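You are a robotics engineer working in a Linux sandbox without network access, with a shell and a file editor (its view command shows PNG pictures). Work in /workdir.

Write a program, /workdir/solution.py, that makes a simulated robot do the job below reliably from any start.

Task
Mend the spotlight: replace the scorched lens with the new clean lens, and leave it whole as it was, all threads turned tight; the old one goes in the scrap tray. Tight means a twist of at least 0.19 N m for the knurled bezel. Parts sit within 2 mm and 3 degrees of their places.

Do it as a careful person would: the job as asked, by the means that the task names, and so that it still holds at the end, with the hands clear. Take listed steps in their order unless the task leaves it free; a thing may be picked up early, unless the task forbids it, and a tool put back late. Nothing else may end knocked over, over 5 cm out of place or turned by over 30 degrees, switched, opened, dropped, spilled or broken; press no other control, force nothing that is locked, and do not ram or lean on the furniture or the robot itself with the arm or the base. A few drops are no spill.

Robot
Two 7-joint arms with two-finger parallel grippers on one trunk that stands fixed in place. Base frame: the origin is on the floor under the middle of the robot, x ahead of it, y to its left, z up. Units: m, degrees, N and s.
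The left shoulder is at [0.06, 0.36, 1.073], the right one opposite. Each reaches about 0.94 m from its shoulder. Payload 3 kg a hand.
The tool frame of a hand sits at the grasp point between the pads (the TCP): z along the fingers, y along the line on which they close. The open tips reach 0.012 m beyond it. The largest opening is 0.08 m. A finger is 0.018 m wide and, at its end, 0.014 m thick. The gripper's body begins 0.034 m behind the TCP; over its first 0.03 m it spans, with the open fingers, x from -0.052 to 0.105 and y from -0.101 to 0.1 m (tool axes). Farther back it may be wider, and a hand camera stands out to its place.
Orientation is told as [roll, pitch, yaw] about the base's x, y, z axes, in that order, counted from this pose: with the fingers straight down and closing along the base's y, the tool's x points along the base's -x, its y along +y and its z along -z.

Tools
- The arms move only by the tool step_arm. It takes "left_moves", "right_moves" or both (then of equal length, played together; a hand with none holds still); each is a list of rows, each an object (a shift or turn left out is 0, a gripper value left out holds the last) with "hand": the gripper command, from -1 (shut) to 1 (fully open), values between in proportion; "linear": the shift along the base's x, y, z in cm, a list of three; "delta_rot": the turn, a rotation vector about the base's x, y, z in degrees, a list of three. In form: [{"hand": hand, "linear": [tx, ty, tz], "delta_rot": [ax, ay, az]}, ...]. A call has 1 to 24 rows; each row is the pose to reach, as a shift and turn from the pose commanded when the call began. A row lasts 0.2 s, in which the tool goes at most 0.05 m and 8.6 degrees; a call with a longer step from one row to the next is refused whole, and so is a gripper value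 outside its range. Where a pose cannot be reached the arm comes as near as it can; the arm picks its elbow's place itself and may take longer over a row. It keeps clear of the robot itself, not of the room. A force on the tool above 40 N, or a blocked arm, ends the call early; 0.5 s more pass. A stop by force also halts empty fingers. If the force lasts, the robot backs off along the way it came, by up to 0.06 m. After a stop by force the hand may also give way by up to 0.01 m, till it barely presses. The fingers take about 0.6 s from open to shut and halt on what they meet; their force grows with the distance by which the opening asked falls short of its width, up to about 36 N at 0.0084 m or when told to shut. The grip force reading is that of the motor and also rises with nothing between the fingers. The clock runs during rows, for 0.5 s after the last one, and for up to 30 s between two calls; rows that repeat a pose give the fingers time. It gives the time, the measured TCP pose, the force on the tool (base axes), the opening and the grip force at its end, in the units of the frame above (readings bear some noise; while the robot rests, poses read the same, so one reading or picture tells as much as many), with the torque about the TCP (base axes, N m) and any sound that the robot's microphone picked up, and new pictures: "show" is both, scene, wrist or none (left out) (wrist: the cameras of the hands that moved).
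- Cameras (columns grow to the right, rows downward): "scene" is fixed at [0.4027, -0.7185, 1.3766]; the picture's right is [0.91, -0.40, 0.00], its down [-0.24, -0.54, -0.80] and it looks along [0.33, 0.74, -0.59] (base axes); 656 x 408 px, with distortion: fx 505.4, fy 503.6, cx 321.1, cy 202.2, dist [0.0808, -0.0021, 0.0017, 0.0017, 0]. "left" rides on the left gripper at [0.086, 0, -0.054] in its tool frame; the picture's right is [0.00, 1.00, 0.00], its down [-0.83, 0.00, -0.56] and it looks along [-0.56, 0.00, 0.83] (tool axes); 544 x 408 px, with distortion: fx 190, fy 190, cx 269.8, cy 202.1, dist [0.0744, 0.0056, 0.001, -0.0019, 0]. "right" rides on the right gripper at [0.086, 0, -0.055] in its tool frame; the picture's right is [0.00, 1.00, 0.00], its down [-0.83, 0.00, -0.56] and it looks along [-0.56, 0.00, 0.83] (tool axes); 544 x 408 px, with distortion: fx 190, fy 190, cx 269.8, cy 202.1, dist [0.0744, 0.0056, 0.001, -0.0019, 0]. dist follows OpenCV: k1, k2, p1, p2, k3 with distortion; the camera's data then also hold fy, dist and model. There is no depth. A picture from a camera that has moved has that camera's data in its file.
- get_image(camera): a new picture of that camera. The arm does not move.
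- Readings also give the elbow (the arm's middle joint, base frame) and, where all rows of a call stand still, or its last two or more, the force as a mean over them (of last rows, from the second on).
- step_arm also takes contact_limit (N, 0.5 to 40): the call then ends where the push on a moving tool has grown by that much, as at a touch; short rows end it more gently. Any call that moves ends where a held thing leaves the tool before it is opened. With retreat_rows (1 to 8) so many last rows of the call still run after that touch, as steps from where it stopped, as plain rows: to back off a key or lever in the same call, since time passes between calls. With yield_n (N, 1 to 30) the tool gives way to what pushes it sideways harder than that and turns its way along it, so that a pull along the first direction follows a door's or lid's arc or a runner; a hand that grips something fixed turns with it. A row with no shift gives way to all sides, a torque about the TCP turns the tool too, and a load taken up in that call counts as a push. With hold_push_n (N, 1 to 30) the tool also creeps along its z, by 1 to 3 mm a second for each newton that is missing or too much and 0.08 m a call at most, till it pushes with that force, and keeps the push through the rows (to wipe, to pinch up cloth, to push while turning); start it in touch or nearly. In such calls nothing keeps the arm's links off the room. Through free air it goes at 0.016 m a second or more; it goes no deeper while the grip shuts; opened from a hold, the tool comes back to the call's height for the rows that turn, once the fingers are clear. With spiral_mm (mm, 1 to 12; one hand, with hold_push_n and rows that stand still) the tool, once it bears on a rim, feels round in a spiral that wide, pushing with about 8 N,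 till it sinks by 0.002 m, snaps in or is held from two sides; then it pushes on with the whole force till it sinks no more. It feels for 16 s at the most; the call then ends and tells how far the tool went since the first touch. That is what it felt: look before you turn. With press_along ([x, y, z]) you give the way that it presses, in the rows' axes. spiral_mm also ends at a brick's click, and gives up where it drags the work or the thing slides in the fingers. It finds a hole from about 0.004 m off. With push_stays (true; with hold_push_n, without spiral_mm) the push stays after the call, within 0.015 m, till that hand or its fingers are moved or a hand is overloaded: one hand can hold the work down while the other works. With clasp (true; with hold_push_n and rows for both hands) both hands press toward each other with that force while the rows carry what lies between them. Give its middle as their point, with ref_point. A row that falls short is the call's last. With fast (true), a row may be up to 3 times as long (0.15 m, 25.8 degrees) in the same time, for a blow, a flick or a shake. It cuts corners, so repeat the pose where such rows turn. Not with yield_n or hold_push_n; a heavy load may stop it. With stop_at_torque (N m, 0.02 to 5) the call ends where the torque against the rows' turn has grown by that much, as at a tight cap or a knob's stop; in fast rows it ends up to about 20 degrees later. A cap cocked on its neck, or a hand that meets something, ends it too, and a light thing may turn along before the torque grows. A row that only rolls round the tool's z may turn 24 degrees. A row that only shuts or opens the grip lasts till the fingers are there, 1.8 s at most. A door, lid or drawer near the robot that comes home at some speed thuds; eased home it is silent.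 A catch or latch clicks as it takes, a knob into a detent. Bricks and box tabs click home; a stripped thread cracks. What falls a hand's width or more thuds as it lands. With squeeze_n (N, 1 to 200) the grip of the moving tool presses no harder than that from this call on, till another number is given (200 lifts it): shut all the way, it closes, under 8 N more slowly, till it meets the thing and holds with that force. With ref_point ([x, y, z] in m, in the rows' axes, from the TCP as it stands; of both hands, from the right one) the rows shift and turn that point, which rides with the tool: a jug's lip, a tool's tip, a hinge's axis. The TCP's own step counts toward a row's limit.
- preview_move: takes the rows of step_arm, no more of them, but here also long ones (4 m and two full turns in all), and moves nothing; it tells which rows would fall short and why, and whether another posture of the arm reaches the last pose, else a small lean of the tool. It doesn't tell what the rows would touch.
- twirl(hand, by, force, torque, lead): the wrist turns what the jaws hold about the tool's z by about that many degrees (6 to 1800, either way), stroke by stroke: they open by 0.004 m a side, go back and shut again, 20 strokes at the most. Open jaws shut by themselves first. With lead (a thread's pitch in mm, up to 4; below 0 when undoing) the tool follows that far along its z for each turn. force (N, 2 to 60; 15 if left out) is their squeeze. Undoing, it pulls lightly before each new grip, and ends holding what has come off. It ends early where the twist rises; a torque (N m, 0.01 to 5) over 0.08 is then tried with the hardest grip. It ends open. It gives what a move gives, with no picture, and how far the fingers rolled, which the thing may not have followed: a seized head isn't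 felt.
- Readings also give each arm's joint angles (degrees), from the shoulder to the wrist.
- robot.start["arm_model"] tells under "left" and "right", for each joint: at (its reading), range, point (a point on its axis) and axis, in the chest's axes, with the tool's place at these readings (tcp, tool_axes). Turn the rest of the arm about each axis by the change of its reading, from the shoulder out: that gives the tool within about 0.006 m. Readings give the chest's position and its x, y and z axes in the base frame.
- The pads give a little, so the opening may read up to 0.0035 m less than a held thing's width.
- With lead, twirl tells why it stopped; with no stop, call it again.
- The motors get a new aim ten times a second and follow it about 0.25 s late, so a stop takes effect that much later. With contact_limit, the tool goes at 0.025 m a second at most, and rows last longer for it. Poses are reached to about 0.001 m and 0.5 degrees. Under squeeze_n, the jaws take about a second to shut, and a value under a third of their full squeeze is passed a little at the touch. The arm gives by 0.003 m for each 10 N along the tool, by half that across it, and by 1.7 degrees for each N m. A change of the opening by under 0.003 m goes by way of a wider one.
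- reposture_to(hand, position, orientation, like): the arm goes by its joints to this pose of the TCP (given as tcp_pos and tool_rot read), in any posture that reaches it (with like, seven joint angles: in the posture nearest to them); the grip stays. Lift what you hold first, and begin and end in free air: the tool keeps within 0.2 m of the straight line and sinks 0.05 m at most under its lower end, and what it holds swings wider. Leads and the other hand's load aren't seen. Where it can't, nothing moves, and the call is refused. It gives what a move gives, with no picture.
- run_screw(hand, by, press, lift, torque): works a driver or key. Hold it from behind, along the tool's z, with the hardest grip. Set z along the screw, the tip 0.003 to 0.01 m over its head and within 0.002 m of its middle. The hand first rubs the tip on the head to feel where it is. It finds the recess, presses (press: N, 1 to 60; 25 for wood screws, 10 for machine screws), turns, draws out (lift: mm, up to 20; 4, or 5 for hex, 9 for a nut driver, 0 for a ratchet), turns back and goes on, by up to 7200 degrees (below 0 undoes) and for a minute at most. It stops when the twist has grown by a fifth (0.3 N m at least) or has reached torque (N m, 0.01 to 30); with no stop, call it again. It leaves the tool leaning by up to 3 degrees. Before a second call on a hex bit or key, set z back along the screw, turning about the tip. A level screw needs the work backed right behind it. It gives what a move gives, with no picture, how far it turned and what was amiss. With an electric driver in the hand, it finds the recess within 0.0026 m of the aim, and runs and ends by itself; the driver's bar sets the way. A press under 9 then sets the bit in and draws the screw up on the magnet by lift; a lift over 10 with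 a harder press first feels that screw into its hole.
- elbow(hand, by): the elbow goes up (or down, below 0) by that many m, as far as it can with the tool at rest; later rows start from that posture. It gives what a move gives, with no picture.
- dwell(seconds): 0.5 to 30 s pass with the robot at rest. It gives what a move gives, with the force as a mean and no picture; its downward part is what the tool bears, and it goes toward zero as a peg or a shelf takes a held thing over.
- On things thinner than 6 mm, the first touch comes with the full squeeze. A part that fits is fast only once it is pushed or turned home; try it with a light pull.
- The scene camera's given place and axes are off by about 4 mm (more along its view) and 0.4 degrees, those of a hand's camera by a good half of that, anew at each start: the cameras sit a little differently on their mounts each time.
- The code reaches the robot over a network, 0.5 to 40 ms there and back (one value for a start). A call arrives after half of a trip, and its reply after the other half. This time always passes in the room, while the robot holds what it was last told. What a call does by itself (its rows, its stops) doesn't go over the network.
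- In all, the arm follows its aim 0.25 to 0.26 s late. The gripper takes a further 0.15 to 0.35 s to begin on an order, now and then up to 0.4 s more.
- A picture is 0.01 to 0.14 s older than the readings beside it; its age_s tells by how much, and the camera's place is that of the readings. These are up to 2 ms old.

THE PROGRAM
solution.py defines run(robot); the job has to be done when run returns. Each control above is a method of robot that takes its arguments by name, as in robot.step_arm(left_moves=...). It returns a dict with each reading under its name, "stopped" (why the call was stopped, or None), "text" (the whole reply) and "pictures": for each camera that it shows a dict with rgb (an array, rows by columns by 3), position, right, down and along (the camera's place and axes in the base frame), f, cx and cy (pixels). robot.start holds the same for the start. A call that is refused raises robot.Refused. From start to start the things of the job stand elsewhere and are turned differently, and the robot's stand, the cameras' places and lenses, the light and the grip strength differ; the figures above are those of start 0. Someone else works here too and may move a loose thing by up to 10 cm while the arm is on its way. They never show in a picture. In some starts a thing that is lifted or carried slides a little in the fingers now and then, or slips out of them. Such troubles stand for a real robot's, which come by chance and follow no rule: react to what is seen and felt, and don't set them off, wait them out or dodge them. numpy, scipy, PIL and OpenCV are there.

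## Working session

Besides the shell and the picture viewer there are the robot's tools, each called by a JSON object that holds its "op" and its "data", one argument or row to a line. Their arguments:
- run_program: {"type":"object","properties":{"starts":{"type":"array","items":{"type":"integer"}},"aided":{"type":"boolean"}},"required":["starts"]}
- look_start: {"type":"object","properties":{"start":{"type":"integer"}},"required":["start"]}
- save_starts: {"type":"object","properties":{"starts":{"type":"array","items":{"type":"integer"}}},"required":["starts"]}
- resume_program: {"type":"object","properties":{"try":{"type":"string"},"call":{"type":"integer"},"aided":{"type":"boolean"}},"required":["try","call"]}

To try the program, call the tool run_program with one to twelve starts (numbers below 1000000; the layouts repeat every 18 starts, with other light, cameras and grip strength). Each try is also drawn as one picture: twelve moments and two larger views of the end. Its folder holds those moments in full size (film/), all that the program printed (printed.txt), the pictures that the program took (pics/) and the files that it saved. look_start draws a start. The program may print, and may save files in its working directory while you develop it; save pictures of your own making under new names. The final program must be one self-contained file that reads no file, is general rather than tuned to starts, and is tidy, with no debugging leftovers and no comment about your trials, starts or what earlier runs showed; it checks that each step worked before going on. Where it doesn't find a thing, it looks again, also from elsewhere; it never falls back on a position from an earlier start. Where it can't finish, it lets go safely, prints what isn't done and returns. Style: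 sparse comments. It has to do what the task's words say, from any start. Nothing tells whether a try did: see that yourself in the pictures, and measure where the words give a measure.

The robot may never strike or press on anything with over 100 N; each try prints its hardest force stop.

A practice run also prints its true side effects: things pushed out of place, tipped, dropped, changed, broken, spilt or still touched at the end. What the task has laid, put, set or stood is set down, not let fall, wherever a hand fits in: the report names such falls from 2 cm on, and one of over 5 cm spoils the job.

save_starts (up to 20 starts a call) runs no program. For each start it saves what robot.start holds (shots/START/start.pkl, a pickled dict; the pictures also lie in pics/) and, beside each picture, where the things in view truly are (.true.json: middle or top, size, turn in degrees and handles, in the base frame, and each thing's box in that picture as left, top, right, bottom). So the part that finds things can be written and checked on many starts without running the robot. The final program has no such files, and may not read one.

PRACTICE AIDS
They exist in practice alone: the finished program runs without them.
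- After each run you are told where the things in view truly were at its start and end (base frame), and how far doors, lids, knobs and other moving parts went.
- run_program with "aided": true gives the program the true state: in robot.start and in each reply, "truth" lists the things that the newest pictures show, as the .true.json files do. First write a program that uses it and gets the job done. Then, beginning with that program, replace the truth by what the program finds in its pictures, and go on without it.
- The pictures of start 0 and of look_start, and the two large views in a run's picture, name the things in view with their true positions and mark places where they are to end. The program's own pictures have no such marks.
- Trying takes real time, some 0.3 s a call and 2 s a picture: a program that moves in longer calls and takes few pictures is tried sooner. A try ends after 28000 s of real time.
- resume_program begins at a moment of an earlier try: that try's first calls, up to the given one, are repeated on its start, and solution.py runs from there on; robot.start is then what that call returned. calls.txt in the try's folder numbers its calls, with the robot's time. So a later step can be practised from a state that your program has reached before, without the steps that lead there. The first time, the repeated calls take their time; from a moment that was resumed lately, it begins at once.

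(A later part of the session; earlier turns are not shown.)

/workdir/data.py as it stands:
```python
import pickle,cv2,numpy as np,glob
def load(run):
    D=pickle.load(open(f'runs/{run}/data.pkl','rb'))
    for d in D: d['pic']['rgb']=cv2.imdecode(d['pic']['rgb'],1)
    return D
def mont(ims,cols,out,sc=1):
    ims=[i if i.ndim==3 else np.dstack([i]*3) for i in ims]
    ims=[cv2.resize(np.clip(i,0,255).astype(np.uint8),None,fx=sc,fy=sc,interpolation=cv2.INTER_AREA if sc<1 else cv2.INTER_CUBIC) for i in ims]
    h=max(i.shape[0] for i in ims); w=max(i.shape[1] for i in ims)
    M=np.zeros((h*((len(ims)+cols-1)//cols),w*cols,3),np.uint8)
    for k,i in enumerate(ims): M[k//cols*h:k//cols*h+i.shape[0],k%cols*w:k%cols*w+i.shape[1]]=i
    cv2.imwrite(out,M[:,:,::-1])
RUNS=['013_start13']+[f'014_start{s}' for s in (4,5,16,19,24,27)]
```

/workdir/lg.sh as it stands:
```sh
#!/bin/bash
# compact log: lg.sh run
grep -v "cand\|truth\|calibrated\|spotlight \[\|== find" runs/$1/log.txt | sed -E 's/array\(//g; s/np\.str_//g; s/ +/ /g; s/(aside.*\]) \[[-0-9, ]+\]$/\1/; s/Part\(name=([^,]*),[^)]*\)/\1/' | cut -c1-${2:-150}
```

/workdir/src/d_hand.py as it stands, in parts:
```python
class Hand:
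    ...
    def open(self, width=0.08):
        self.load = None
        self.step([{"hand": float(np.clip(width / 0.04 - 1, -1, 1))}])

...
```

{"op": "run_program", "data": {
  "starts": [81,82,83,84,85,86,87,88,89]
}}

```text
start 81: the program ran to its end; ended at 288 s after 211 calls; force stops 0; side effects: none; picture: runs/028_start81/film.png
truly, at the start (base frame, m): clean lens middle [0.583, -0.069, 0.749], turned 173.0 degrees; knurled bezel middle [0.765, -0.11, 0.825], turned -90.0 degrees; scorched lens middle [0.765, -0.11, 0.827], turned -90.0 degrees; scrap top [0.625, -0.186, 0.744], turned -76.0 degrees; scrap tray middle [0.625, -0.186, 0.752], turned -76.0 degrees; yellow plug middle [0.629, -0.402, 0.746], turned -90.0 degrees; red plug middle [0.585, -0.459, 0.746], turned -90.0 degrees; blue plug middle [0.673, -0.414, 0.746], turned -90.0 degrees; glow paint jar middle [0.67, 0.28, 0.767], turned -90.0 degrees; red tape gun middle [0.734, 0.156, 0.769], turned 2.0 degrees; green plug middle [0.717, -0.452, 0.746], turned -90.0 degrees
truly, at the end (base frame, m): clean lens middle [0.764, -0.11, 0.827], turned 173.0 degrees; knurled bezel middle [0.765, -0.11, 0.825], turned -93.0 degrees; scorched lens middle [0.625, -0.184, 0.753], turned -92.0 degrees; scrap top [0.625, -0.186, 0.744], turned -76.0 degrees; red plug middle [0.585, -0.459, 0.746], turned -90.0 degrees; wall kit carton back bottom flap middle [0.626, 0.45, 0.751], turned to 0.0 degrees (shut 90.0, open 0.0); yellow plug middle [0.629, -0.402, 0.746], turned -90.0 degrees; wall kit carton right bottom flap middle [0.63, 0.42, 0.744], turned to -0.0 degrees (shut 90.0, open 0.0); blue plug middle [0.673, -0.414, 0.746], turned -90.0 degrees; wall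 kit carton front bottom flap middle [0.626, 0.6, 0.742], turned to 0.0 degrees (shut 90.0, open 0.0); wall kit carton left bottom flap middle [0.63, 0.63, 0.748], turned to 0.0 degrees (shut 90.0, open 0.0); glow paint jar middle [0.67, 0.28, 0.767], turned -90.0 degrees; wall kit carton back wall middle [0.715, 0.45, 0.751], turned to 178.0 degrees (shut 90.0, open 0.0); green plug middle [0.717, -0.452, 0.746], turned -90.0 degrees; wall kit carton right wall middle [0.715, 0.42, 0.744], turned to 2.0 degrees (shut 90.0, open 0.0)
truly, parts that move: wall kit carton right bottom flap turns from 90 (shut) to 0 (open) degrees: -0 at the start, -0 to -0 on the way, -0 at the end; wall kit carton right wall turns from 90 (shut) to 0 (open) degrees: 2 at the start, 2 to 2 on the way, 2 at the end; wall kit carton back bottom flap turns from 90 (shut) to 0 (open) degrees: 0 at the start, 0 to 0 on the way, 0 at the end; wall kit carton back wall turns from 90 (shut) to 0 (open) degrees: 178 at the start, 178 to 178 on the way, 178 at the end; wall kit carton front bottom flap turns from 90 (shut) to 0 (open) degrees: 0 at the start, 0 to 0 on the way, 0 at the end; wall kit carton left bottom flap turns from 90 (shut) to 0 (open) degrees: 0 at the start, 0 to 0 on the way, 0 at the end
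Done: the clean lens is in, the bezel is tight and the scorched lens is in the tray.

start 82: the program ran to its end; ended at 364 s after 248 calls; force stops 0; side effects: none; picture: runs/028_start82/film.png
truly, at the start (base frame, m): clean lens middle [0.775, 0.097, 0.749], turned 23.0 degrees; knurled bezel middle [0.765, -0.01, 0.825], turned -90.0 degrees; scorched lens middle [0.765, -0.01, 0.827], turned -90.0 degrees; scrap top [0.639, 0.035, 0.744], turned -166.0 degrees; glow paint jar middle [0.67, 0.38, 0.767], turned -90.0 degrees; yellow plug middle [0.629, -0.302, 0.746], turned -90.0 degrees; red tape gun middle [0.734, 0.256, 0.769], turned 2.0 degrees; red plug middle [0.585, -0.359, 0.746], turned -90.0 degrees; blue plug middle [0.673, -0.314, 0.746], turned -90.0 degrees; cobweb pack middle [0.77, 0.38, 0.758], turned -2.0 degrees; wall kit carton right bottom flap middle [0.63, 0.52, 0.744], turned to -0.0 degrees (shut 90.0, open 0.0); scrap tray middle [0.639, 0.035, 0.752], turned -166.0 degrees; wall kit carton back bottom flap middle [0.626, 0.55, 0.751], turned to 0.0 degrees (shut 90.0, open 0.0); wall kit carton right wall middle [0.715, 0.52, 0.744], turned to 2.0 degrees (shut 90.0, open 0.0); green plug middle [0.717, -0.352, 0.746], turned -90.0 degrees; wall kit carton back wall middle [0.715, 0.55, 0.751], turned to 178.0 degrees (shut 90.0, open 0.0)
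truly, at the end (base frame, m): clean lens middle [0.765, -0.01, 0.827], turned 161.0 degrees; knurled bezel middle [0.765, -0.01, 0.825], turned -70.0 degrees; scorched lens middle [0.637, 0.032, 0.753], turned -74.0 degrees; scrap top [0.639, 0.035, 0.744], turned -166.0 degrees; red plug middle [0.585, -0.359, 0.746], turned -90.0 degrees; wall kit carton back bottom flap middle [0.626, 0.55, 0.751], turned to 0.0 degrees (shut 90.0, open 0.0); wall kit carton right bottom flap middle [0.63, 0.52, 0.744], turned to -0.0 degrees (shut 90.0, open 0.0); glow paint jar middle [0.67, 0.38, 0.767], turned -90.0 degrees; yellow plug middle [0.629, -0.302, 0.746], turned -90.0 degrees; blue plug middle [0.673, -0.314, 0.746], turned -90.0 degrees; wall kit carton right wall middle [0.715, 0.52, 0.744], turned to 2.0 degrees (shut 90.0, open 0.0); wall kit carton back wall middle [0.715, 0.55, 0.751], turned to 178.0 degrees (shut 90.0, open 0.0); green plug middle [0.717, -0.352, 0.746], turned -90.0 degrees
truly, parts that move: wall kit carton right bottom flap turns from 90 (shut) to 0 (open) degrees: -0 at the start, -0 to -0 on the way, -0 at the end; wall kit carton back bottom flap turns from 90 (shut) to 0 (open) degrees: 0 at the start, 0 to 0 on the way, 0 at the end; wall kit carton right wall turns from 90 (shut) to 0 (open) degrees: 2 at the start, 2 to 2 on the way, 2 at the end; wall kit carton back wall turns from 90 (shut) to 0 (open) degrees: 178 at the start, 178 to 178 on the way, 178 at the end; wall kit carton right top flap turns from 90 (shut) to 0 (open) degrees: -0 at the start, -0 to -0 on the way, -0 at the end; wall kit carton back top flap turns from 90 (shut) to 0 (open) degrees: 0 at the start, 0 to 0 on the way, 0 at the end
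Done: the clean lens is in, the bezel is tight and the scorched lens is in the tray.

start 83: the program ran to its end; ended at 308 s after 230 calls; force stops 0; side effects: none; picture: runs/028_start83/film.png
truly, at the start (base frame, m): clean lens middle [0.633, 0.155, 0.749], turned -176.0 degrees; knurled bezel middle [0.765, 0.09, 0.825], turned -90.0 degrees; scorched lens middle [0.765, 0.09, 0.827], turned -90.0 degrees; scrap top [0.64, 0.0, 0.744], turned -104.0 degrees; yellow plug middle [0.629, -0.202, 0.746], turned -90.0 degrees; scrap tray middle [0.64, 0.0, 0.752], turned -104.0 degrees; blue plug middle [0.673, -0.214, 0.746], turned -90.0 degrees; red plug middle [0.585, -0.259, 0.746], turned -90.0 degrees; green plug middle [0.717, -0.252, 0.746], turned -90.0 degrees; red tape gun middle [0.734, 0.356, 0.769], turned 2.0 degrees; glow paint jar middle [0.67, 0.48, 0.767], turned -90.0 degrees
truly, at the end (base frame, m): clean lens middle [0.765, 0.09, 0.827], turned -176.0 degrees; knurled bezel middle [0.765, 0.09, 0.825], turned 41.0 degrees; scorched lens middle [0.642, -0.001, 0.753], turned -100.0 degrees; scrap top [0.64, 0.0, 0.744], turned -104.0 degrees; red plug middle [0.585, -0.259, 0.746], turned -90.0 degrees; yellow plug middle [0.629, -0.202, 0.746], turned -90.0 degrees
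truly, parts that move: wall kit carton right bottom flap turns from 90 (shut) to 0 (open) degrees: -0 at the start, -0 to -0 on the way, -0 at the end; wall kit carton right wall turns from 90 (shut) to 0 (open) degrees: 2 at the start, 2 to 2 on the way, 2 at the end
Done: the clean lens is in, the bezel is tight and the scorched lens is in the tray.

start 84: the program ran to its end; ended at 331 s after 234 calls; force stops 0; side effects: none; picture: runs/028_start84/film.png
truly, at the start (base frame, m): clean lens middle [0.803, 0.22, 0.749], turned -17.0 degrees; knurled bezel middle [0.765, 0.09, 0.825], turned -90.0 degrees; scorched lens middle [0.765, 0.09, 0.827], turned -90.0 degrees; scrap top [0.651, -0.044, 0.744], turned -81.0 degrees; red plug middle [0.585, -0.259, 0.746], turned -90.0 degrees; yellow plug middle [0.629, -0.202, 0.746], turned -90.0 degrees; blue plug middle [0.673, -0.214, 0.746], turned -90.0 degrees; green plug middle [0.717, -0.252, 0.746], turned -90.0 degrees; scrap tray middle [0.651, -0.044, 0.752], turned -81.0 degrees; red tape gun middle [0.734, 0.356, 0.769], turned 2.0 degrees; glow paint jar middle [0.67, 0.48, 0.767], turned -90.0 degrees; cobweb pack middle [0.77, 0.48, 0.758], turned -2.0 degrees
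truly, at the end (base frame, m): clean lens middle [0.765, 0.091, 0.827], turned -19.0 degrees; knurled bezel middle [0.765, 0.09, 0.825], turned -23.0 degrees; scorched lens middle [0.651, -0.045, 0.753], turned -104.0 degrees; scrap top [0.651, -0.044, 0.744], turned -81.0 degrees; glow paint jar middle [0.67, 0.48, 0.767], turned -90.0 degrees; red plug middle [0.585, -0.259, 0.746], turned -90.0 degrees; yellow plug middle [0.629, -0.202, 0.746], turned -90.0 degrees
truly, parts that move: wall kit carton back top flap turns from 90 (shut) to 0 (open) degrees: 0 at the start, 0 to 0 on the way, 0 at the end; wall kit carton right wall turns from 90 (shut) to 0 (open) degrees: 2 at the start, 2 to 2 on the way, 2 at the end; wall kit carton right bottom flap turns from 90 (shut) to 0 (open) degrees: -0 at the start, -0 to -0 on the way, -0 at the end; wall kit carton back wall turns from 90 (shut) to 0 (open) degrees: 178 at the start, 178 to 178 on the way, 178 at the end
Done: the clean lens is in, the bezel is tight and the scorched lens is in the tray.

start 85: the program ran to its end; ended at 330 s after 230 calls; force stops 0; side effects: none; picture: runs/028_start85/film.png
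truly, at the start (base frame, m): clean lens middle [0.754, 0.23, 0.749], turned 88.0 degrees; knurled bezel middle [0.815, 0.09, 0.825], turned -90.0 degrees; scorched lens middle [0.815, 0.09, 0.827], turned -90.0 degrees; scrap top [0.723, -0.058, 0.744], turned -84.0 degrees; red plug middle [0.635, -0.259, 0.746], turned -90.0 degrees; yellow plug middle [0.679, -0.202, 0.746], turned -90.0 degrees; blue plug middle [0.723, -0.214, 0.746], turned -90.0 degrees; green plug middle [0.767, -0.252, 0.746], turned -90.0 degrees; red tape gun middle [0.784, 0.356, 0.769], turned 2.0 degrees; glow paint jar middle [0.72, 0.48, 0.767], turned -90.0 degrees; scrap tray middle [0.723, -0.058, 0.752], turned -84.0 degrees; cobweb pack middle [0.82, 0.48, 0.758], turned -2.0 degrees
truly, at the end (base frame, m): clean lens middle [0.814, 0.09, 0.827], turned 64.0 degrees; knurled bezel middle [0.815, 0.09, 0.825], turned 19.0 degrees; scorched lens middle [0.729, -0.057, 0.753], turned -92.0 degrees; scrap top [0.723, -0.058, 0.744], turned -84.0 degrees; red plug middle [0.635, -0.259, 0.746], turned -90.0 degrees
Done: the clean lens is in, the bezel is tight and the scorched lens is in the tray.

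start 86: the program ran to its end; ended at 344 s after 240 calls; force stops 0; side effects: none; picture: runs/028_start86/film.png
truly, at the start (base frame, m): clean lens middle [0.676, 0.088, 0.749], turned 172.0 degrees; knurled bezel middle [0.765, -0.01, 0.825], turned -90.0 degrees; scorched lens middle [0.765, -0.01, 0.827], turned -90.0 degrees; scrap top [0.635, -0.12, 0.744], turned -51.0 degrees; red tape gun middle [0.734, 0.256, 0.769], turned 2.0 degrees; glow paint jar middle [0.67, 0.38, 0.767], turned -90.0 degrees; yellow plug middle [0.629, -0.302, 0.746], turned -90.0 degrees; blue plug middle [0.673, -0.314, 0.746], turned -90.0 degrees; scrap tray middle [0.635, -0.12, 0.752], turned -51.0 degrees; green plug middle [0.717, -0.352, 0.746], turned -90.0 degrees; red plug middle [0.585, -0.359, 0.746], turned -90.0 degrees; cobweb pack middle [0.77, 0.38, 0.758], turned -2.0 degrees; wall kit carton right bottom flap middle [0.63, 0.52, 0.744], turned to -0.0 degrees (shut 90.0, open 0.0); marking tape roll middle [0.87, 0.38, 0.752], turned 0.0 degrees; wall kit carton back bottom flap middle [0.626, 0.55, 0.751], turned to 0.0 degrees (shut 90.0, open 0.0); wall kit carton right wall middle [0.715, 0.52, 0.744], turned to 2.0 degrees (shut 90.0, open 0.0)
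truly, at the end (base frame, m): clean lens middle [0.766, -0.01, 0.827], turned 137.0 degrees; knurled bezel middle [0.765, -0.01, 0.825], turned -21.0 degrees; scorched lens middle [0.637, -0.12, 0.753], turned -124.0 degrees; scrap top [0.635, -0.12, 0.744], turned -51.0 degrees; red plug middle [0.585, -0.359, 0.746], turned -90.0 degrees; wall kit carton back bottom flap middle [0.626, 0.55, 0.751], turned to 0.0 degrees (shut 90.0, open 0.0); wall kit carton right bottom flap middle [0.63, 0.52, 0.744], turned to -0.0 degrees (shut 90.0, open 0.0); glow paint jar middle [0.67, 0.38, 0.767], turned -90.0 degrees; yellow plug middle [0.629, -0.302, 0.746], turned -90.0 degrees; blue plug middle [0.673, -0.314, 0.746], turned -90.0 degrees; wall kit carton right wall middle [0.715, 0.52, 0.744], turned to 2.0 degrees (shut 90.0, open 0.0); wall kit carton back wall middle [0.715, 0.55, 0.751], turned to 178.0 degrees (shut 90.0, open 0.0); green plug middle [0.717, -0.352, 0.746], turned -90.0 degrees; wall kit carton front bottom flap middle [0.626, 0.7, 0.742], turned to 0.0 degrees (shut 90.0, open 0.0)
truly, parts that move: wall kit carton right bottom flap turns from 90 (shut) to 0 (open) degrees: -0 at the start, -0 to -0 on the way, -0 at the end; wall kit carton back bottom flap turns from 90 (shut) to 0 (open) degrees: 0 at the start, 0 to 0 on the way, 0 at the end; wall kit carton right wall turns from 90 (shut) to 0 (open) degrees: 2 at the start, 2 to 2 on the way, 2 at the end; wall kit carton back wall turns from 90 (shut) to 0 (open) degrees: 178 at the start, 178 to 178 on the way, 178 at the end; wall kit carton front bottom flap turns from 90 (shut) to 0 (open) degrees: 0 at the start, 0 to 0 on the way, 0 at the end; wall kit carton right top flap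 turns from 90 (shut) to 0 (open) degrees: -0 at the start, -0 to -0 on the way, -0 at the end; wall kit carton back top flap turns from 90 (shut) to 0 (open) degrees: 0 at the start, 0 to 0 on the way, 0 at the end
Done: the clean lens is in, the bezel is tight and the scorched lens is in the tray.

start 87: the program ran to its end; ended at 341 s after 226 calls; force stops 0; side effects: none; picture: runs/028_start87/film.png
truly, at the start (base frame, m): clean lens middle [0.78, 0.11, 0.749], turned -83.0 degrees; knurled bezel middle [0.765, -0.01, 0.825], turned -90.0 degrees; scorched lens middle [0.765, -0.01, 0.827], turned -90.0 degrees; scrap top [0.816, -0.16, 0.744], turned -102.0 degrees; yellow plug middle [0.629, -0.302, 0.746], turned -90.0 degrees; red plug middle [0.585, -0.359, 0.746], turned -90.0 degrees; blue plug middle [0.673, -0.314, 0.746], turned -90.0 degrees; red tape gun middle [0.734, 0.256, 0.769], turned 2.0 degrees; glow paint jar middle [0.67, 0.38, 0.767], turned -90.0 degrees; green plug middle [0.717, -0.352, 0.746], turned -90.0 degrees; scrap tray middle [0.816, -0.16, 0.752], turned -102.0 degrees; cobweb pack middle [0.77, 0.38, 0.758], turned -2.0 degrees
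truly, at the end (base frame, m): clean lens middle [0.765, -0.01, 0.827], turned -90.0 degrees; knurled bezel middle [0.765, -0.01, 0.825], turned 25.0 degrees; scorched lens middle [0.818, -0.16, 0.753], turned -172.0 degrees; scrap top [0.816, -0.16, 0.744], turned -102.0 degrees; red plug middle [0.585, -0.359, 0.746], turned -90.0 degrees; glow paint jar middle [0.67, 0.38, 0.767], turned -90.0 degrees; yellow plug middle [0.629, -0.302, 0.746], turned -90.0 degrees; blue plug middle [0.673, -0.314, 0.746], turned -90.0 degrees; wall kit carton back wall middle [0.715, 0.55, 0.751], turned to 178.0 degrees (shut 90.0, open 0.0); green plug middle [0.717, -0.352, 0.746], turned -90.0 degrees
truly, parts that move: wall kit carton right bottom flap turns from 90 (shut) to 0 (open) degrees: -0 at the start, -0 to -0 on the way, -0 at the end; wall kit carton right wall turns from 90 (shut) to 0 (open) degrees: 2 at the start, 2 to 2 on the way, 2 at the end; wall kit carton back bottom flap turns from 90 (shut) to 0 (open) degrees: 0 at the start, 0 to 0 on the way, 0 at the end; wall kit carton back wall turns from 90 (shut) to 0 (open) degrees: 178 at the start, 178 to 178 on the way, 178 at the end; wall kit carton right top flap turns from 90 (shut) to 0 (open) degrees: -0 at the start, -0 to -0 on the way, -0 at the end; wall kit carton back top flap turns from 90 (shut) to 0 (open) degrees: 0 at the start, 0 to 0 on the way, 0 at the end
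Done: the clean lens is in, the bezel is tight and the scorched lens is in the tray.

start 88: the program ran to its end; ended at 380 s after 279 calls; force stops 0; side effects: none; picture: runs/028_start88/film.png
truly, at the start (base frame, m): clean lens middle [0.66, 0.147, 0.749], turned -68.0 degrees; knurled bezel middle [0.765, 0.04, 0.825], turned -90.0 degrees; scorched lens middle [0.765, 0.04, 0.827], turned -90.0 degrees; scrap top [0.773, -0.096, 0.744], turned -67.0 degrees; red plug middle [0.585, -0.309, 0.746], turned -90.0 degrees; yellow plug middle [0.629, -0.252, 0.746], turned -90.0 degrees; blue plug middle [0.673, -0.264, 0.746], turned -90.0 degrees; green plug middle [0.717, -0.302, 0.746], turned -90.0 degrees; scrap tray middle [0.773, -0.096, 0.752], turned -67.0 degrees; glow paint jar middle [0.67, 0.43, 0.767], turned -90.0 degrees; red tape gun middle [0.734, 0.306, 0.769], turned 2.0 degrees
truly, at the end (base frame, m): clean lens middle [0.765, 0.04, 0.827], turned -68.0 degrees; knurled bezel middle [0.765, 0.04, 0.825], turned 24.0 degrees; scorched lens middle [0.774, -0.093, 0.753], turned 172.0 degrees; scrap top [0.773, -0.096, 0.744], turned -67.0 degrees; red plug middle [0.585, -0.309, 0.746], turned -90.0 degrees; glow paint jar middle [0.67, 0.43, 0.767], turned -90.0 degrees; wall kit carton back bottom flap middle [0.626, 0.6, 0.751], turned to 0.0 degrees (shut 90.0, open 0.0); yellow plug middle [0.629, -0.252, 0.746], turned -90.0 degrees; blue plug middle [0.673, -0.264, 0.746], turned -90.0 degrees
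truly, parts that move: wall kit carton right bottom flap turns from 90 (shut) to 0 (open) degrees: -0 at the start, -0 to -0 on the way, -0 at the end; wall kit carton right wall turns from 90 (shut) to 0 (open) degrees: 2 at the start, 2 to 2 on the way, 2 at the end; wall kit carton back top flap turns from 90 (shut) to 0 (open) degrees: 0 at the start, 0 to 0 on the way, 0 at the end; wall kit carton right top flap turns from 90 (shut) to 0 (open) degrees: -0 at the start, -0 to -0 on the way, -0 at the end; wall kit carton back wall turns from 90 (shut) to 0 (open) degrees: 178 at the start, 178 to 178 on the way, 178 at the end; wall kit carton back bottom flap turns from 90 (shut) to 0 (open) degrees: 0 at the start, 0 to 0 on the way, 0 at the end
Done: the clean lens is in, the bezel is tight and the scorched lens is in the tray.

start 89: the program ran to its end; ended at 304 s after 222 calls; force stops 0; side effects: none; picture: runs/028_start89/film.png
truly, at the start (base frame, m): clean lens middle [0.645, 0.035, 0.749], turned 33.0 degrees; knurled bezel middle [0.815, -0.11, 0.825], turned -90.0 degrees; scorched lens middle [0.815, -0.11, 0.827], turned -90.0 degrees; scrap top [0.821, -0.231, 0.744], turned -106.0 degrees; glow paint jar middle [0.72, 0.28, 0.767], turned -90.0 degrees; red tape gun middle [0.784, 0.156, 0.769], turned 2.0 degrees; cobweb pack middle [0.82, 0.28, 0.758], turned -2.0 degrees; wall kit carton right bottom flap middle [0.68, 0.42, 0.744], turned to -0.0 degrees (shut 90.0, open 0.0); wall kit carton back bottom flap middle [0.676, 0.45, 0.751], turned to 0.0 degrees (shut 90.0, open 0.0); yellow plug middle [0.679, -0.402, 0.746], turned -90.0 degrees; wall kit carton right wall middle [0.765, 0.42, 0.744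], turned to 2.0 degrees (shut 90.0, open 0.0); red plug middle [0.635, -0.459, 0.746], turned -90.0 degrees; wall kit carton back wall middle [0.765, 0.45, 0.751], turned to 178.0 degrees (shut 90.0, open 0.0); marking tape roll middle [0.92, 0.28, 0.752], turned 0.0 degrees; blue plug middle [0.723, -0.414, 0.746], turned -90.0 degrees; wall kit carton right top flap middle [0.85, 0.42, 0.744], turned to -0.0 degrees (shut 90.0, open 0.0)
truly, at the end (base frame, m): clean lens middle [0.815, -0.11, 0.827], turned 33.0 degrees; knurled bezel middle [0.815, -0.11, 0.825], turned -2.0 degrees; scorched lens middle [0.822, -0.234, 0.753], turned -179.0 degrees; scrap top [0.821, -0.231, 0.744], turned -106.0 degrees; red plug middle [0.635, -0.459, 0.746], turned -90.0 degrees; wall kit carton back bottom flap middle [0.676, 0.45, 0.751], turned to 0.0 degrees (shut 90.0, open 0.0); yellow plug middle [0.679, -0.402, 0.746], turned -90.0 degrees; wall kit carton right bottom flap middle [0.68, 0.42, 0.744], turned to -0.0 degrees (shut 90.0, open 0.0); wall kit carton front bottom flap middle [0.676, 0.6, 0.742], turned to 0.0 degrees (shut 90.0, open 0.0); blue plug middle [0.723, -0.414, 0.746], turned -90.0 degrees; wall kit carton left bottom flap middle [0.68, 0.63, 0.748], turned to 0.0 degrees (shut 90.0, open 0.0); glow paint jar middle [0.72, 0.28, 0.767], turned -90.0 degrees
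truly, parts that move: wall kit carton right bottom flap turns from 90 (shut) to 0 (open) degrees: -0 at the start, -0 to -0 on the way, -0 at the end; wall kit carton back bottom flap turns from 90 (shut) to 0 (open) degrees: 0 at the start, 0 to 0 on the way, 0 at the end; wall kit carton right wall turns from 90 (shut) to 0 (open) degrees: 2 at the start, 2 to 2 on the way, 2 at the end; wall kit carton back wall turns from 90 (shut) to 0 (open) degrees: 178 at the start, 178 to 178 on the way, 178 at the end; wall kit carton right top flap turns from 90 (shut) to 0 (open) degrees: -0 at the start, -0 to -0 on the way, -0 at the end; wall kit carton front bottom flap turns from 90 (shut) to 0 (open) degrees: 0 at the start, 0 to 0 on the way, 0 at the end; wall kit carton left bottom flap turns from 90 (shut) to 0 (open) degrees: 0 at the start, 0 to 0 on the way, 0 at the end
Done: the clean lens is in, the bezel is tight and the scorched lens is in the tray.
```

```bash
cd /workdir; for s in 81 82 83 84 85 86 87 88 89; do echo "--- $s"; ./lg.sh 028_start$s 130 | grep -v "^\[[0-9 .]*\] ==" ; done | head -170
```

```text
--- 81
[67 96.2] aside bezel 2 [0.73 0.005 0.7565] [ 0. 0. 68.5871]
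[74 112.2] plan scorched lens 0 (2, 'right', [ 0.7645, -0.1099, 0.8377]), [ 0. , 0. , 69.5524]))
[86 126.1] plan tray (5, 'right', [ 0.625 , -0.185 , 0.7637]), [ 0. , 0. , 67.2188]))
[93 137.4] plan clean lens 0 (0, 'right', [ 0.5841, -0.0653, 0.7597]), [ 0. , 0. , 69.361]))
[112 160.7] in hand clean lens [ 0.2582 -0.0013 0.3464] 1 0.48
[118 168.0] seat clean lens -0.1 [ 0.4789 -0.255 -0.1468]
[127 179.0] lens 0.0937 [-0.4076 0. ] 0.57
[127 179.0] plan bezel 0 (0, 'right', [0.7301, 0.0058, 0.7565]), [ 0. , 0. , 68.6399]))
[142 198.7] in hand bezel [ 0.1528 -0.0061 0.2326] 0 0.55
[148 207.2] seat bezel 0.1 [ 0.2156 -0.5569 0.0674]
[206 281.5] screwed 1079.6523654715227 -0.4
--- 82
[64 94.3] aside bezel 2 [ 0.73 -0.125 0.7563] [ 0. 0. 99.3384]
[71 108.3] plan scorched lens 0 (2, 'right', [ 0.7651, -0.0101, 0.8375]), [ 0. , 0. , 96.4035]))
[79 119.0] plan tray (5, 'right', [0.6375, 0.0325, 0.7635]), [ 0. , 0. , 114.2135]))
[86 130.3] plan clean lens 0 (44, 'left', [0.7719, 0.0962, 0.7595]), [ 0. , 0. , 49.674]))
[98 150.6] plan clean lens 0 (265, 'left', [0.7498, 0.1752, 0.7625]), [ 0. , 38. , -94.9909]))
[112 171.1] aside clean lens 4 [ 0.6275 -0.11 0.7655] [ 0. 38. 30.3697]
[119 185.5] plan clean lens 0 (0, 'right', [ 0.6272, -0.1111, 0.7595]), [0. , 0. , 3.7047]))
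[138 216.0] in hand clean lens [0.588 0.0063 0.7208] 0 0.47
[145 224.3] seat clean lens -0.5 [-0.3594 -0.1388 -0.5209]
[154 235.4] lens 0.0941 [-0.1328 -0.6176] 0.57
[154 235.4] plan bezel 0 (1, 'right', [ 0.7305, -0.1241, 0.7563]), [ 0. , 0. , 59.3947]))
[170 256.6] in hand bezel [ 0.0805 -0. 0.1121] 0 0.6
[178 269.0] seat bezel -0.7 [ 0.4866 1.0252 -0.7121]
[243 356.2] screwed 1092.1035415001909 0.1
--- 83
[70 97.5] aside bezel 1 [0.75 0.2025 0.7566] [ 0. 0. 57.1401]
[78 112.2] plan scorched lens 0 (2, 'left', [0.7652, 0.0901, 0.8378]), [ 0. , 0. , 49.0523]))
[89 124.1] plan tray (5, 'left', [ 0.6425, -0. , 0.7638]), [ 0. , 0. , 38.2785]))
[96 135.9] plan clean lens 0 (0, 'left', [0.6341, 0.1538, 0.7598]), [ 0. , 0. , 30.2421]))
[114 159.2] in hand clean lens [0.8324 0.0059 1.0231] 0 0.5
[123 170.5] seat clean lens -0.2 [-0.1594 -0.0705 -0.226 ]
[134 183.0] lens 0.0939 [0.5148 0.6599] 0.55
[134 183.0] plan bezel 0 (11, 'left', [0.7499, 0.2015, 0.7566]), [ 0. , 0. , -62.944]))
[151 205.9] in hand bezel [ 0. -0.0015 -0. ] 0 0.52
[160 219.4] seat bezel -0.1 [-0.24 0.0381 -0.1 ]
[225 300.7] screwed 1083.2523246312303 -0.5
--- 84
[64 93.8] aside bezel 2 [0.685 0.18 0.7565] [ 0. 0. -6.0688]
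[71 108.6] plan scorched lens 0 (2, 'left', [0.7646, 0.0902, 0.8377]), [ 0. , 0. , -10.9521]))
[84 122.1] plan tray (5, 'left', [ 0.65 , -0.045 , 0.7637]), [ 0. , 0. , -24.4718]))
[91 133.9] plan clean lens 0 (44, 'left', [0.8012, 0.2221, 0.7627]), [ 0. , -12. , 49.4564]))
[107 154.8] aside clean lens 0 [0.65 0.0825 0.7657] [ 0. -12. 44.8068]
[114 168.0] plan clean lens 0 (0, 'left', [0.6511, 0.0827, 0.7597]), [ 0. , 0. , 44.8633]))
[132 190.7] in hand clean lens [ 1.9668 -0.0024 4.5089] 1 0.54
[137 197.2] seat clean lens 1.2 [-0.7484 -0.528 1.198 ]
[145 207.6] lens 0.0937 [0.49 0.853] 0.55
[145 207.6] plan bezel 0 (1, 'left', [0.6834, 0.1804, 0.7565]), [ 0. , 0. , -26.0773]))
[161 229.7] in hand bezel [0.0554 0.01 0.0808] 1 0.54
[170 244.5] seat bezel -0.8 [ 0.3065 -0.3914 -0.781 ]
[229 321.3] screwed 1080.0478721024197 0.0
--- 85
[65 98.0] aside bezel 0 [0.695 0.0925 0.7564] [ 0. 0. 37.1639]
[72 110.5] plan scorched lens 0 (2, 'left', [0.8148, 0.0898, 0.8376]), [ 0. , 0. , 40.3142]))
[80 121.2] plan tray (5, 'left', [ 0.7275, -0.0575, 0.7636]), [ 0. , 0. , 37.9815]))
[87 133.2] plan clean lens 0 (44, 'left', [0.7544, 0.2309, 0.7626]), [ 0. , 12. , -70.5257]))
[104 155.2] aside clean lens 1 [0.665 0.19 0.7656] [ 0. 12. -95.6861]
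[111 166.7] plan clean lens 0 (1, 'left', [0.6644, 0.1906, 0.7596]), [ 0. , 0. , -125.6524]))
[130 191.1] in hand clean lens [0.5885 0. 0.7645] 0 0.53
[140 204.3] seat clean lens -0.7 [-0.8011 0.0392 -0.6645]
[149 215.7] lens 0.0942 [-0.3482 -0.481 ] 0.57
[149 215.7] plan bezel 0 (0, 'left', [0.6948, 0.0915, 0.7564]), [ 0. , 0. , -142.9177]))
[164 235.7] in hand bezel [0.4729 0.002 0.6843] 0 0.56
[169 243.6] seat bezel -0.5 [-0.3706 -0.3538 -0.4851]
[225 321.4] screwed 1084.0141815542236 -0.2
--- 86
[64 93.8] aside bezel 2 [ 0.8 -0.125 0.7565] [ 0. 0. 137.6252]
[71 108.3] plan scorched lens 0 (2, 'right', [ 0.765 , -0.0103, 0.8377]), [ 0. , 0. , 136.3892]))
[82 120.4] plan tray (5, 'right', [ 0.6375, -0.12 , 0.7637]), [ 0. , 0. , 102.5755]))
[89 132.4] plan clean lens 0 (0, 'right', [0.6776, 0.0882, 0.7597]), [ 0. , 0. , 95.9762]))
[97 143.8] plan clean lens 0 (204, 'right', [0.629 , 0.1631, 0.7627]), [ 0. , -22. , 92.5989]))
[112 162.5] aside clean lens 1 [0.6175 0.0225 0.7657] [ 0. -22. 54.461]
[119 175.0] plan clean lens 0 (0, 'right', [0.619 , 0.0226, 0.7597]), [ 0. , 0. , 44.3941]))
[140 200.9] in hand clean lens [ 0.4485 -0.0003 0.5809] 1 0.51
[148 210.3] seat clean lens -0.9 [-0.0588 -0.3297 -0.8817]
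[158 222.3] lens 0.0937 [ 0.5456 -0.6328] 0.57
[158 222.3] plan bezel 0 (2, 'right', [ 0.7995, -0.1245, 0.7565]), [ 0. , 0. , -32.326]))
[174 244.4] in hand bezel [ 0.4559 -0.007 0.6541] 0 0.52
[182 257.3] seat bezel -0.3 [ 0.1716 0.2183 -0.2533]
[235 335.4] screwed 1075.0892275259762 -0.1
--- 87
[64 92.8] aside bezel 0 [ 0.6925 -0.105 0.7563] [ 0. 0. 191.9511]
[71 105.1] plan scorched lens 0 (2, 'right', [ 0.7651, -0.01 , 0.8375]), [ 0. , 0. , 196.3937]))
[80 115.9] plan tray (40, 'right', [ 0.82 , -0.1625, 0.7665]), [ 0. , 22. , 114.5635]))
[87 128.2] plan clean lens 0 (49, 'left', [0.7775, 0.1082, 0.7595]), [ 0. , 0. , -69.3309]))
[96 145.3] plan clean lens 0 (277, 'left', [0.8247, 0.0799, 0.7625]), [ 0. , -22. , 19.8851]))
[108 162.9] aside clean lens 0 [0.6675 0.0425 0.7655] [ 0. -22. 12.4147]
[115 175.6] plan clean lens 0 (0, 'right', [0.667 , 0.0425, 0.7595]), [ 0. , 0. , -16.4595]))
[132 203.2] in hand clean lens [0.1596 0. 0.201 ] 0 0.5
[136 209.6] seat clean lens -0.7 [-0.1121 0.4477 -0.7016]
[145 220.9] lens 0.094 [-0.3367 0. ] 0.56
[145 220.9] plan bezel 0 (1, 'right', [ 0.6921, -0.1048, 0.7563]), [ 0. , 0. , 11.9779]))
[159 242.9] in hand bezel [-0.0558 0.0023 -0.0787] 0 0.55
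[164 250.8] seat bezel -0.1 [ 0.3944 0.2159 -0.1212]
[221 332.9] screwed 1087.593691047763 -0.1
--- 88
[74 103.2] aside bezel 9 [0.7825 0.1525 0.7563] [ 0. 0. 43.9813]
[81 116.6] plan scorched lens 0 (2, 'left', [0.7658, 0.04 , 0.8375]), [ 0. , 0. , 45.6129]))
[91 127.6] plan tray (42, 'left', [ 0.775 , -0.095 , 0.7665]), [ 0. , -22. , -52.4691]))
[98 140.2] plan clean lens 0 (14, 'left', [0.6601, 0.1484, 0.7595]), [ 0. , 0. , -109.4203]))
[115 163.9] in hand clean lens [0.4463 0.0006 0.5518] 1 0.48
[125 175.3] seat clean lens -0.7 [-0.5759 0.7605 -0.651 ]
[134 186.4] lens 0.094 [ 0.0672 -0.3997] 0.56
[134 186.4] plan bezel 0 (12, 'left', [0.7805, 0.1602, 0.7563]), [ 0. , 0. , 54.503]))
[152 211.2] HITCH fit_bezel slip bezel [0.7741 0.1249 0.8416]
[156 216.8] leads bezel [([0.786 , 0.1579, 0.7529]), 1.76), ([ 0.8182, -0.1894, 0.7674]), 0.98)]
[163 228.5] inspect bezel [0.7817 0.1598 0.7568] 4 0.56 0.66
[163 228.5] plan bezel 0 (15, 'left', [0.7826, 0.1594, 0.7563]), [ 0. , 0. , -45.508]))
[172 244.5] plan bezel 0 (0, 'left', [0.6869, 0.1403, 0.7563]), [ 0. , 0. , -49.3092]))
[192 269.9] in hand bezel [0.861 0.0003 1.1604] 0 0.5
[203 284.8] seat bezel 0.9 [-1.4781 0.8983 0.9411]
[274 372.4] screwed 1089.4129271847103 -0.1
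--- 89
[66 95.8] aside bezel 1 [ 0.705 -0.1525 0.7565] [ 0. 0. 157.8413]
[73 108.1] plan scorched lens 0 (2, 'right', [ 0.815 , -0.1097, 0.8377]), [ 0. , 0. , 158.347]))
[84 120.6] plan tray (8, 'right', [ 0.8225, -0.235 , 0.7637]), [ 0. , 0. , 69.3173]))
[91 132.8] plan clean lens 0 (0, 'right', [0.6455, 0.0334, 0.7597]), [ 0. , 0. , 83.9051]))
[109 158.1] in hand clean lens [0.4385 0.0028 0.5676] 1 0.48
[116 166.4] seat clean lens -0.3 [ 0.2841 -0.6037 -0.2668]
[125 178.0] lens 0.0939 [-0.4673 0. ] 0.57
[125 178.0] plan bezel 0 (1, 'right', [ 0.7052, -0.1531, 0.7565]), [ 0. , 0. , 57.788]))
[142 199.8] in hand bezel [-0.0178 0.0029 -0.0262] 1 0.57
[151 210.8] seat bezel -0.2 [ 0.2422 0.1494 -0.1738]
[217 296.6] screwed 1081.6469524337015 -0.3
```

View /workdir/runs/028_start88/film.png

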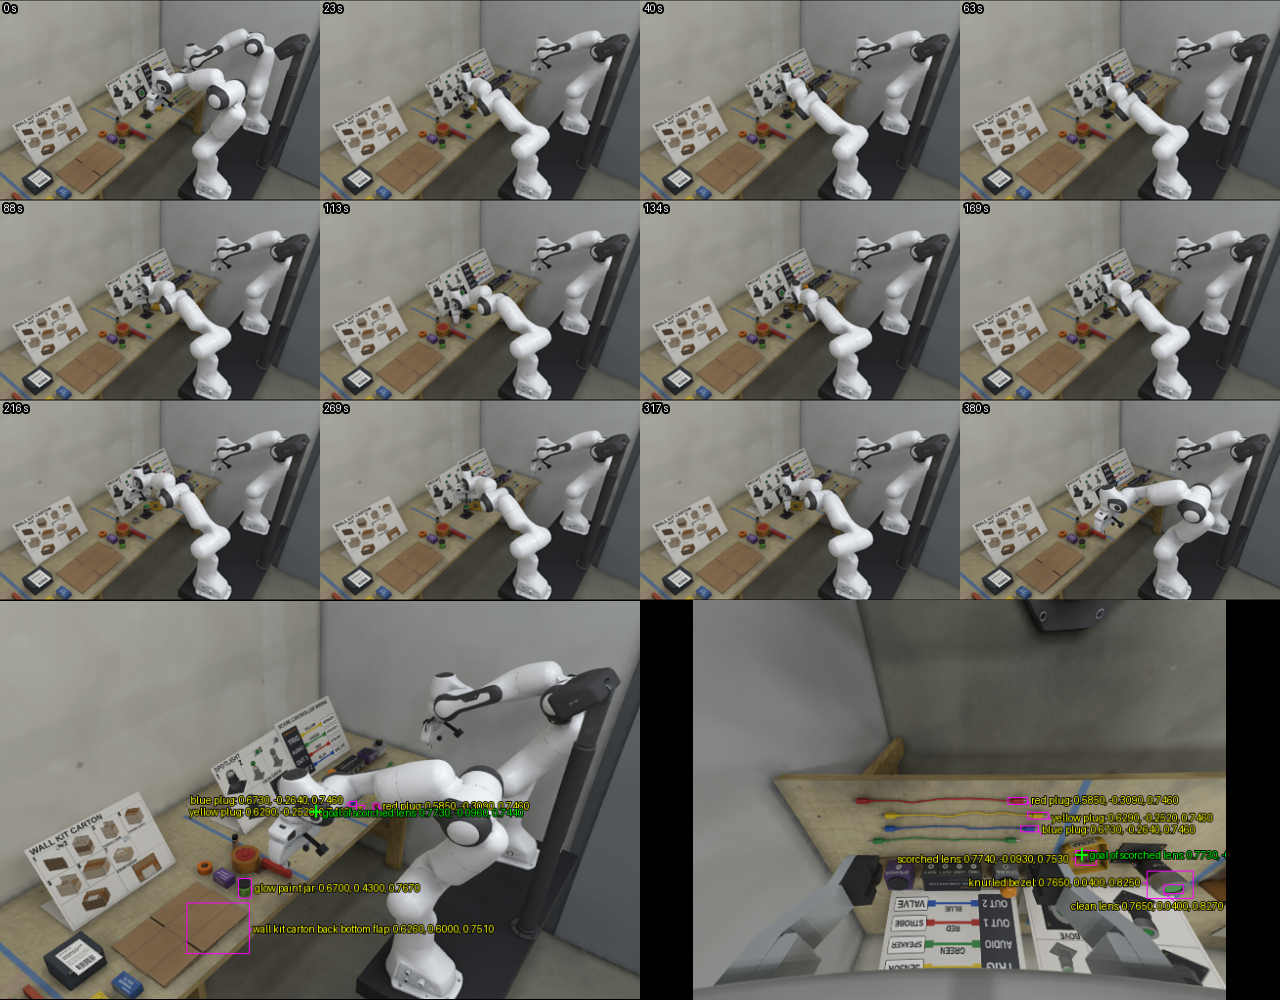

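```bash
cd /workdir && cat hm.py mk.py tl2.py; sed -n '/^8[0-9] /,/^113 /p' runs/028_start82/moves.txt | cut -c1-200
```

```text
# height map of a run up to a call: hm.py run tag [tag...]
from mk import *
import sys,re
def rebuild(r,tag):
    L=open(f'runs/{r}/log.txt').read(); m=re.search(r'calibrated (\S+) \[\s*(\S+)\s+(\S+?)\s*\]',L)
    bench=Bench(float(m[1]),np.array([float(m[2]),float(m[3])]))
    D=views(r,range(tag+1))
    for d in D: bench.carve(d['v'])
    bench.tray=find_tray([d['v'] for d in D[:2]],bench.z)
    return bench,D
def picture(bench,D,hs=None):
    h=bench.heights() if hs is None else hs
    im=cv2.applyColorMap(np.uint8(h/.12*255),cv2.COLORMAP_JET)[:,:,::-1].copy()
    v=D[0]['v']; top=[cv2.remap(d['pic']['rgb'],d['v'].project(np.dstack([GRID,np.full(GRID.shape[:2],bench.z)])).astype(np.float32),None,cv2.INTER_LINEAR) for d in (D[0],D[1])]
    top=np.where((GRID[...,1]>0)[...,None],*(top if D[0]['tcp'][1]>0 else top[::-1]))
    return [x[60:290][::-1,::-1] for x in (im,top)]
if __name__=='__main__':
    ims=[]
    for a in sys.argv[1:]:
        r,t=a.split(':'); ims+=picture(*rebuild(r,int(t)))
    mont(ims,2,'tmp/a.png',2)
# sample list of (run, tag, part) with the part at rest and in view
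from tl2 import *
import glob,os,sys
def samples(runs,maxd=.36):
    for r in runs:
        for d in load(r):
            v=None
            for t in d['truth'] or []:
                if t['name'] not in PART: continue
                part=PART[t['name']]; c=np.array(t['centre'])
                if d['load']==part.name or c[2]<.7: continue
                if v is None:
                    v=View(d['pic'],d['hue'],d['tcp'],frame(d['rot']),float(d['w']),BYNAME.get(d['load'])); v.correct(d['err'])
                dist=np.linalg.norm(c-v.place)
                if dist>maxd: continue
                u=v.project(c+drum(.02,.008))
                if (u<3).any() or (u[:,0]>540).any() or sample(v.masks['seen'],u).mean()<.85: continue
                T={x['name']:x for x in d['truth']}
                yield r,d,v,part,t,c,dist,T
ALL=sorted(os.path.basename(p) for p in glob.glob('runs/0*') if int(os.path.basename(p)[:3])>=17 and os.path.exists(p+'/data.pkl'))
from data import *
import time,json
np.set_printoptions(suppress=True,precision=4,linewidth=200)
exec(''.join(open(f'src/{n}.py').read() for n in ('a_head','b_view','c_find','e_bench')))
def say(*a): pass
BYNAME={p.name:p for p in (BEZEL,OLD,NEW)}
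PART={'knurled bezel':BEZEL,'scorched lens':OLD,'clean lens':NEW}
def views(r,tags=None):
    D=[d for d in load(r) if tags is None or d['tag'] in tags]
    for d in D:
        d['T']={x['name']:x for x in d['truth'] or []}
        d['v']=View(d['pic'],d['hue'],d['tcp'],frame(d['rot']),float(d['w']),BYNAME.get(d['load'])); d['v'].correct(d['err'])
    return D
def draw(d,part,poses,half=60,sc=4):
    v=d['v']; o=(v.project(poses[0].centre)-half).astype(int); o=np.clip(o,0,[544-2*half,408-2*half])
    im=cv2.resize(d['pic']['rgb'][o[1]:o[1]+2*half,o[0]:o[0]+2*half],None,fx=sc,fy=sc,interpolation=cv2.INTER_CUBIC); im=cv2.convertScaleAbs(im,alpha=1.4)
    for f,col in zip(poses,((255,0,0),(0,0,255),(255,255,255))):
        out=rim(f.axis,60)[0]
        for r,h in ((part.radius,part.height/2),(part.radius,-part.height/2),(part.inner,part.height/2+part.rise)):
            for u in (v.project(f.centre+r*out+h*f.axis)-o+.5)*sc-.5: cv2.circle(im,tuple(int(round(x)) for x in u),1,col,-1)
    return im
80 r 121.8 11   [0.6385 0.0326 0.8004] [ -0.3   0.  114.5] F [-0.7 -0.9 -0.3] Mz 0.02 w 0.0403 
81 r 122.7 2  {'show': 'wrist'} [0.6385 0.0322 0.8002] [ -0.2   0.  114.5] F [-0.5  0.3 -0.8] Mz -0.02 w 0.0403 
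82 r 124.3 5  {'contact_limit': 4} [0.6371 0.0318 0.7779] [ -0.2   0.  114.5] F [ 0.3  0.3 -0.2] Mz -0.01 w 0.0403 
83 r 126.9 23  {'contact_limit': 3} [0.6365 0.0311 0.7661] [ -0.2   0.  114.5] F [-0.8  1.1  0.3] Mz -0.01 w 0.0403 ["stopped in row 10 (right hand): the force on the tool changed by as much as was as
84 r 128.0 1 0.21999999999999997  [0.637  0.0318 0.7657] [ -0.2   0.  114.5] F [ 0.2  0.6 -0.1] Mz 0.01 w 0.0487 
85 r 129.4 4   [0.6363 0.0319 0.8257] [ -0.2   0.  114.5] F [ 0.5  0.5 -0.1] Mz -0.02 w 0.0487 
86 r 130.3 2  {'show': 'wrist'} [0.6362 0.0321 0.8259] [ -0.2   0.  114.5] F [ 0.6 -0.1  0.3] Mz -0.04 w 0.0487 
      cand scorched lens [0.64  0.035] 0.38 0.44 2.06
      cand scorched lens [0.6365 0.0311 0.7661] 0.25 0.44 1.93
== put the clean lens in
   plan clean lens 0 (44, 'left', array([0.7719, 0.0962, 0.7595]), array([ 0.   ,  0.   , 49.674]))
87 r 131.4 2   [0.6372 0.0337 0.875 ] [ -0.2   0.  114.5] F [ 0.1  0.7 -0.6] Mz -0.01 w 0.0487 
88 r 135.0 15   [ 0.4193 -0.4513  1.0537] [ 0.2 -0.1 -0.2] F [0.4 0.3 0.2] Mz 0.0 w 0.0487 
89 l 139.1 14   [0.7684 0.0986 0.878 ] [-0.2  0.2 49.7] F [ 0.8 -0.3  0.4] Mz -0.01 w 0.08 
90 l 140.7 2   [0.7681 0.0973 0.878 ] [-0.2  0.2 49.7] F [-0.1  0.6  0. ] Mz 0.02 w 0.08 
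91 l 141.9 1 0.5699999999999998  [0.7681 0.0973 0.8779] [-0.2  0.2 49.7] F [0.4 0.4 0.1] Mz -0.01 w 0.0629 
92 l 142.8 2  {'show': 'wrist'} [0.7681 0.0973 0.878 ] [-0.2  0.2 49.7] F [-0.4  0.1  0. ] Mz 0.02 w 0.0629 
      cand clean lens [0.7775 0.095 ] 1.0 0.59 2.97
      cand clean lens [0.7719 0.0962 0.7485] 0.95 0.59 2.93
93 l 143.7 1   [0.7726 0.0979 0.8781] [-0.2  0.2 49.7] F [-0.7 -0.6  0.2] Mz 0.0 w 0.0629 
94 l 144.6 2   [0.7725 0.0978 0.878 ] [-0.2  0.2 49.7] F [-0.2 -0.2  0.8] Mz 0.02 w 0.0629 
95 l 145.3 1   [0.7757 0.0966 0.8742] [-0.2  0.2 49.7] F [-0.3  0.  -0.5] Mz 0.01 w 0.0629 
96 l 146.1 1   [0.7763 0.0962 0.8739] [-0.1  0.2 49.7] F [ 0.5 -0.6  0.4] Mz 0.02 w 0.0629 
97 l 149.6 15  {'contact_limit': 4} [0.778  0.0974 0.8035] [-0.1  0.2 49.7] F [ 0.8 -0.6  0. ] Mz 0.0 w 0.0629 
98 l 150.6 2  {'show': 'wrist'} [0.7781 0.0973 0.8039] [-0.2  0.2 49.7] F [ 0.3  0.  -0.4] Mz 0.04 w 0.0629 
      cand clean lens [0.745 0.165] 0.6 0.5 1.6
      cand clean lens [0.7767 0.096  0.7485] -1.0 0.02 -0.15
   plan clean lens 0 (265, 'left', array([0.7498, 0.1752, 0.7625]), array([  0.    ,  38.    , -94.9909]))
99 l 151.9 3   [0.7783 0.0988 0.8716] [-0.1  0.2 49.7] F [-0.6 -0.3 -0.7] Mz 0.02 w 0.0629 
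100 l 152.9 2   [0.7785 0.0986 0.872 ] [-0.2  0.2 49.7] F [-0.7 -0.7  0.2] Mz -0.01 w 0.0629 
101 l 157.3 19   [0.7514 0.1758 0.8751] [ -0.4  37.8 -95.3] F [-0.5  0.1 -0.6] Mz -0.02 w 0.0629 
102 l 158.3 1 0.21999999999999997  [0.7515 0.1758 0.874 ] [ -0.4  37.8 -95.3] F [-0.3  0.   1. ] Mz 0.0 w 0.0488 
103 l 159.2 2  {'show': 'wrist'} [0.7515 0.1758 0.874 ] [ -0.4  37.8 -95.3] F [-0.8 -0.8  0.1] Mz -0.01 w 0.0488 
      cand clean lens [0.745 0.175] 0.96 0.61 2.98
      cand clean lens [0.7498 0.1752 0.7485] 0.9 0.61 2.92
104 l 160.1 1   [0.7476 0.1771 0.8747] [ -0.3  37.8 -95.3] F [ 0.  -0.5 -0.2] Mz -0.02 w 0.0488 
105 l 160.8 1   [0.7462 0.1765 0.8746] [ -0.4  37.8 -95.3] F [-0.2  0.1 -0.2] Mz 0.01 w 0.0488 
106 l 161.6 1   [0.7451 0.1769 0.8746] [ -0.4  37.8 -95.3] F [ 0.2  0.1 -0.3] Mz 0.01 w 0.0488 
107 l 164.9 14  {'contact_limit': 4} [0.7458 0.1761 0.8071] [ -0.4  37.8 -95.3] F [0.3 0.1 0.1] Mz -0.02 w 0.0488 
108 l 165.8 2  {'show': 'wrist'} [0.7459 0.1761 0.8074] [ -0.4  37.8 -95.3] F [-0.2 -0.1 -0.1] Mz 0.02 w 0.0488 
      cand clean lens [0.7475 0.175 ] 0.96 0.62 3.01
      cand clean lens [0.7452 0.1763 0.7485] 0.92 0.62 2.97
109 l 166.7 1   [0.7467 0.1758 0.8075] [ -0.4  37.8 -95.3] F [-0.3 -0.1  0. ] Mz 0.01 w 0.0488 
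110 l 169.2 10  {'contact_limit': 4} [0.7472 0.1765 0.7627] [ -0.4  37.9 -95.3] F [-0.9  0.5  0.1] Mz 0.01 w 0.0488 
111 l 170.0 1   [0.7472 0.1765 0.7628] [ -0.4  37.8 -95.3] F [ 0.  -0.2  0.6] Mz 0.03 w 0.0488 
112 l 171.1 1 -1 {'squeeze_n': 25} [0.7472 0.1765 0.7628] [ -0.4  37.8 -95.3] F [0.5 0.4 0.5] Mz -0.03 w 0.041 
   aside clean lens 4 [ 0.6275 -0.11    0.7655] [ 0.     38.     30.3697] [-21, -6, 325, 300, -4, 296, 221, 2]
113 l 176.7 22   [ 0.6265 -0.112   0.7914] [-0.2 37.9 30.3] F [0.5 0.2 0.4] Mz -0.03 w 0.0407 
```

```bash
cd /workdir && python hm.py 028_start82:98 028_start86:97 028_start87:96 027_start76:82 && python -c "
from PIL import Image; print(Image.open('tmp/a.png').size)"
```

```text
(1760, 1840)
```

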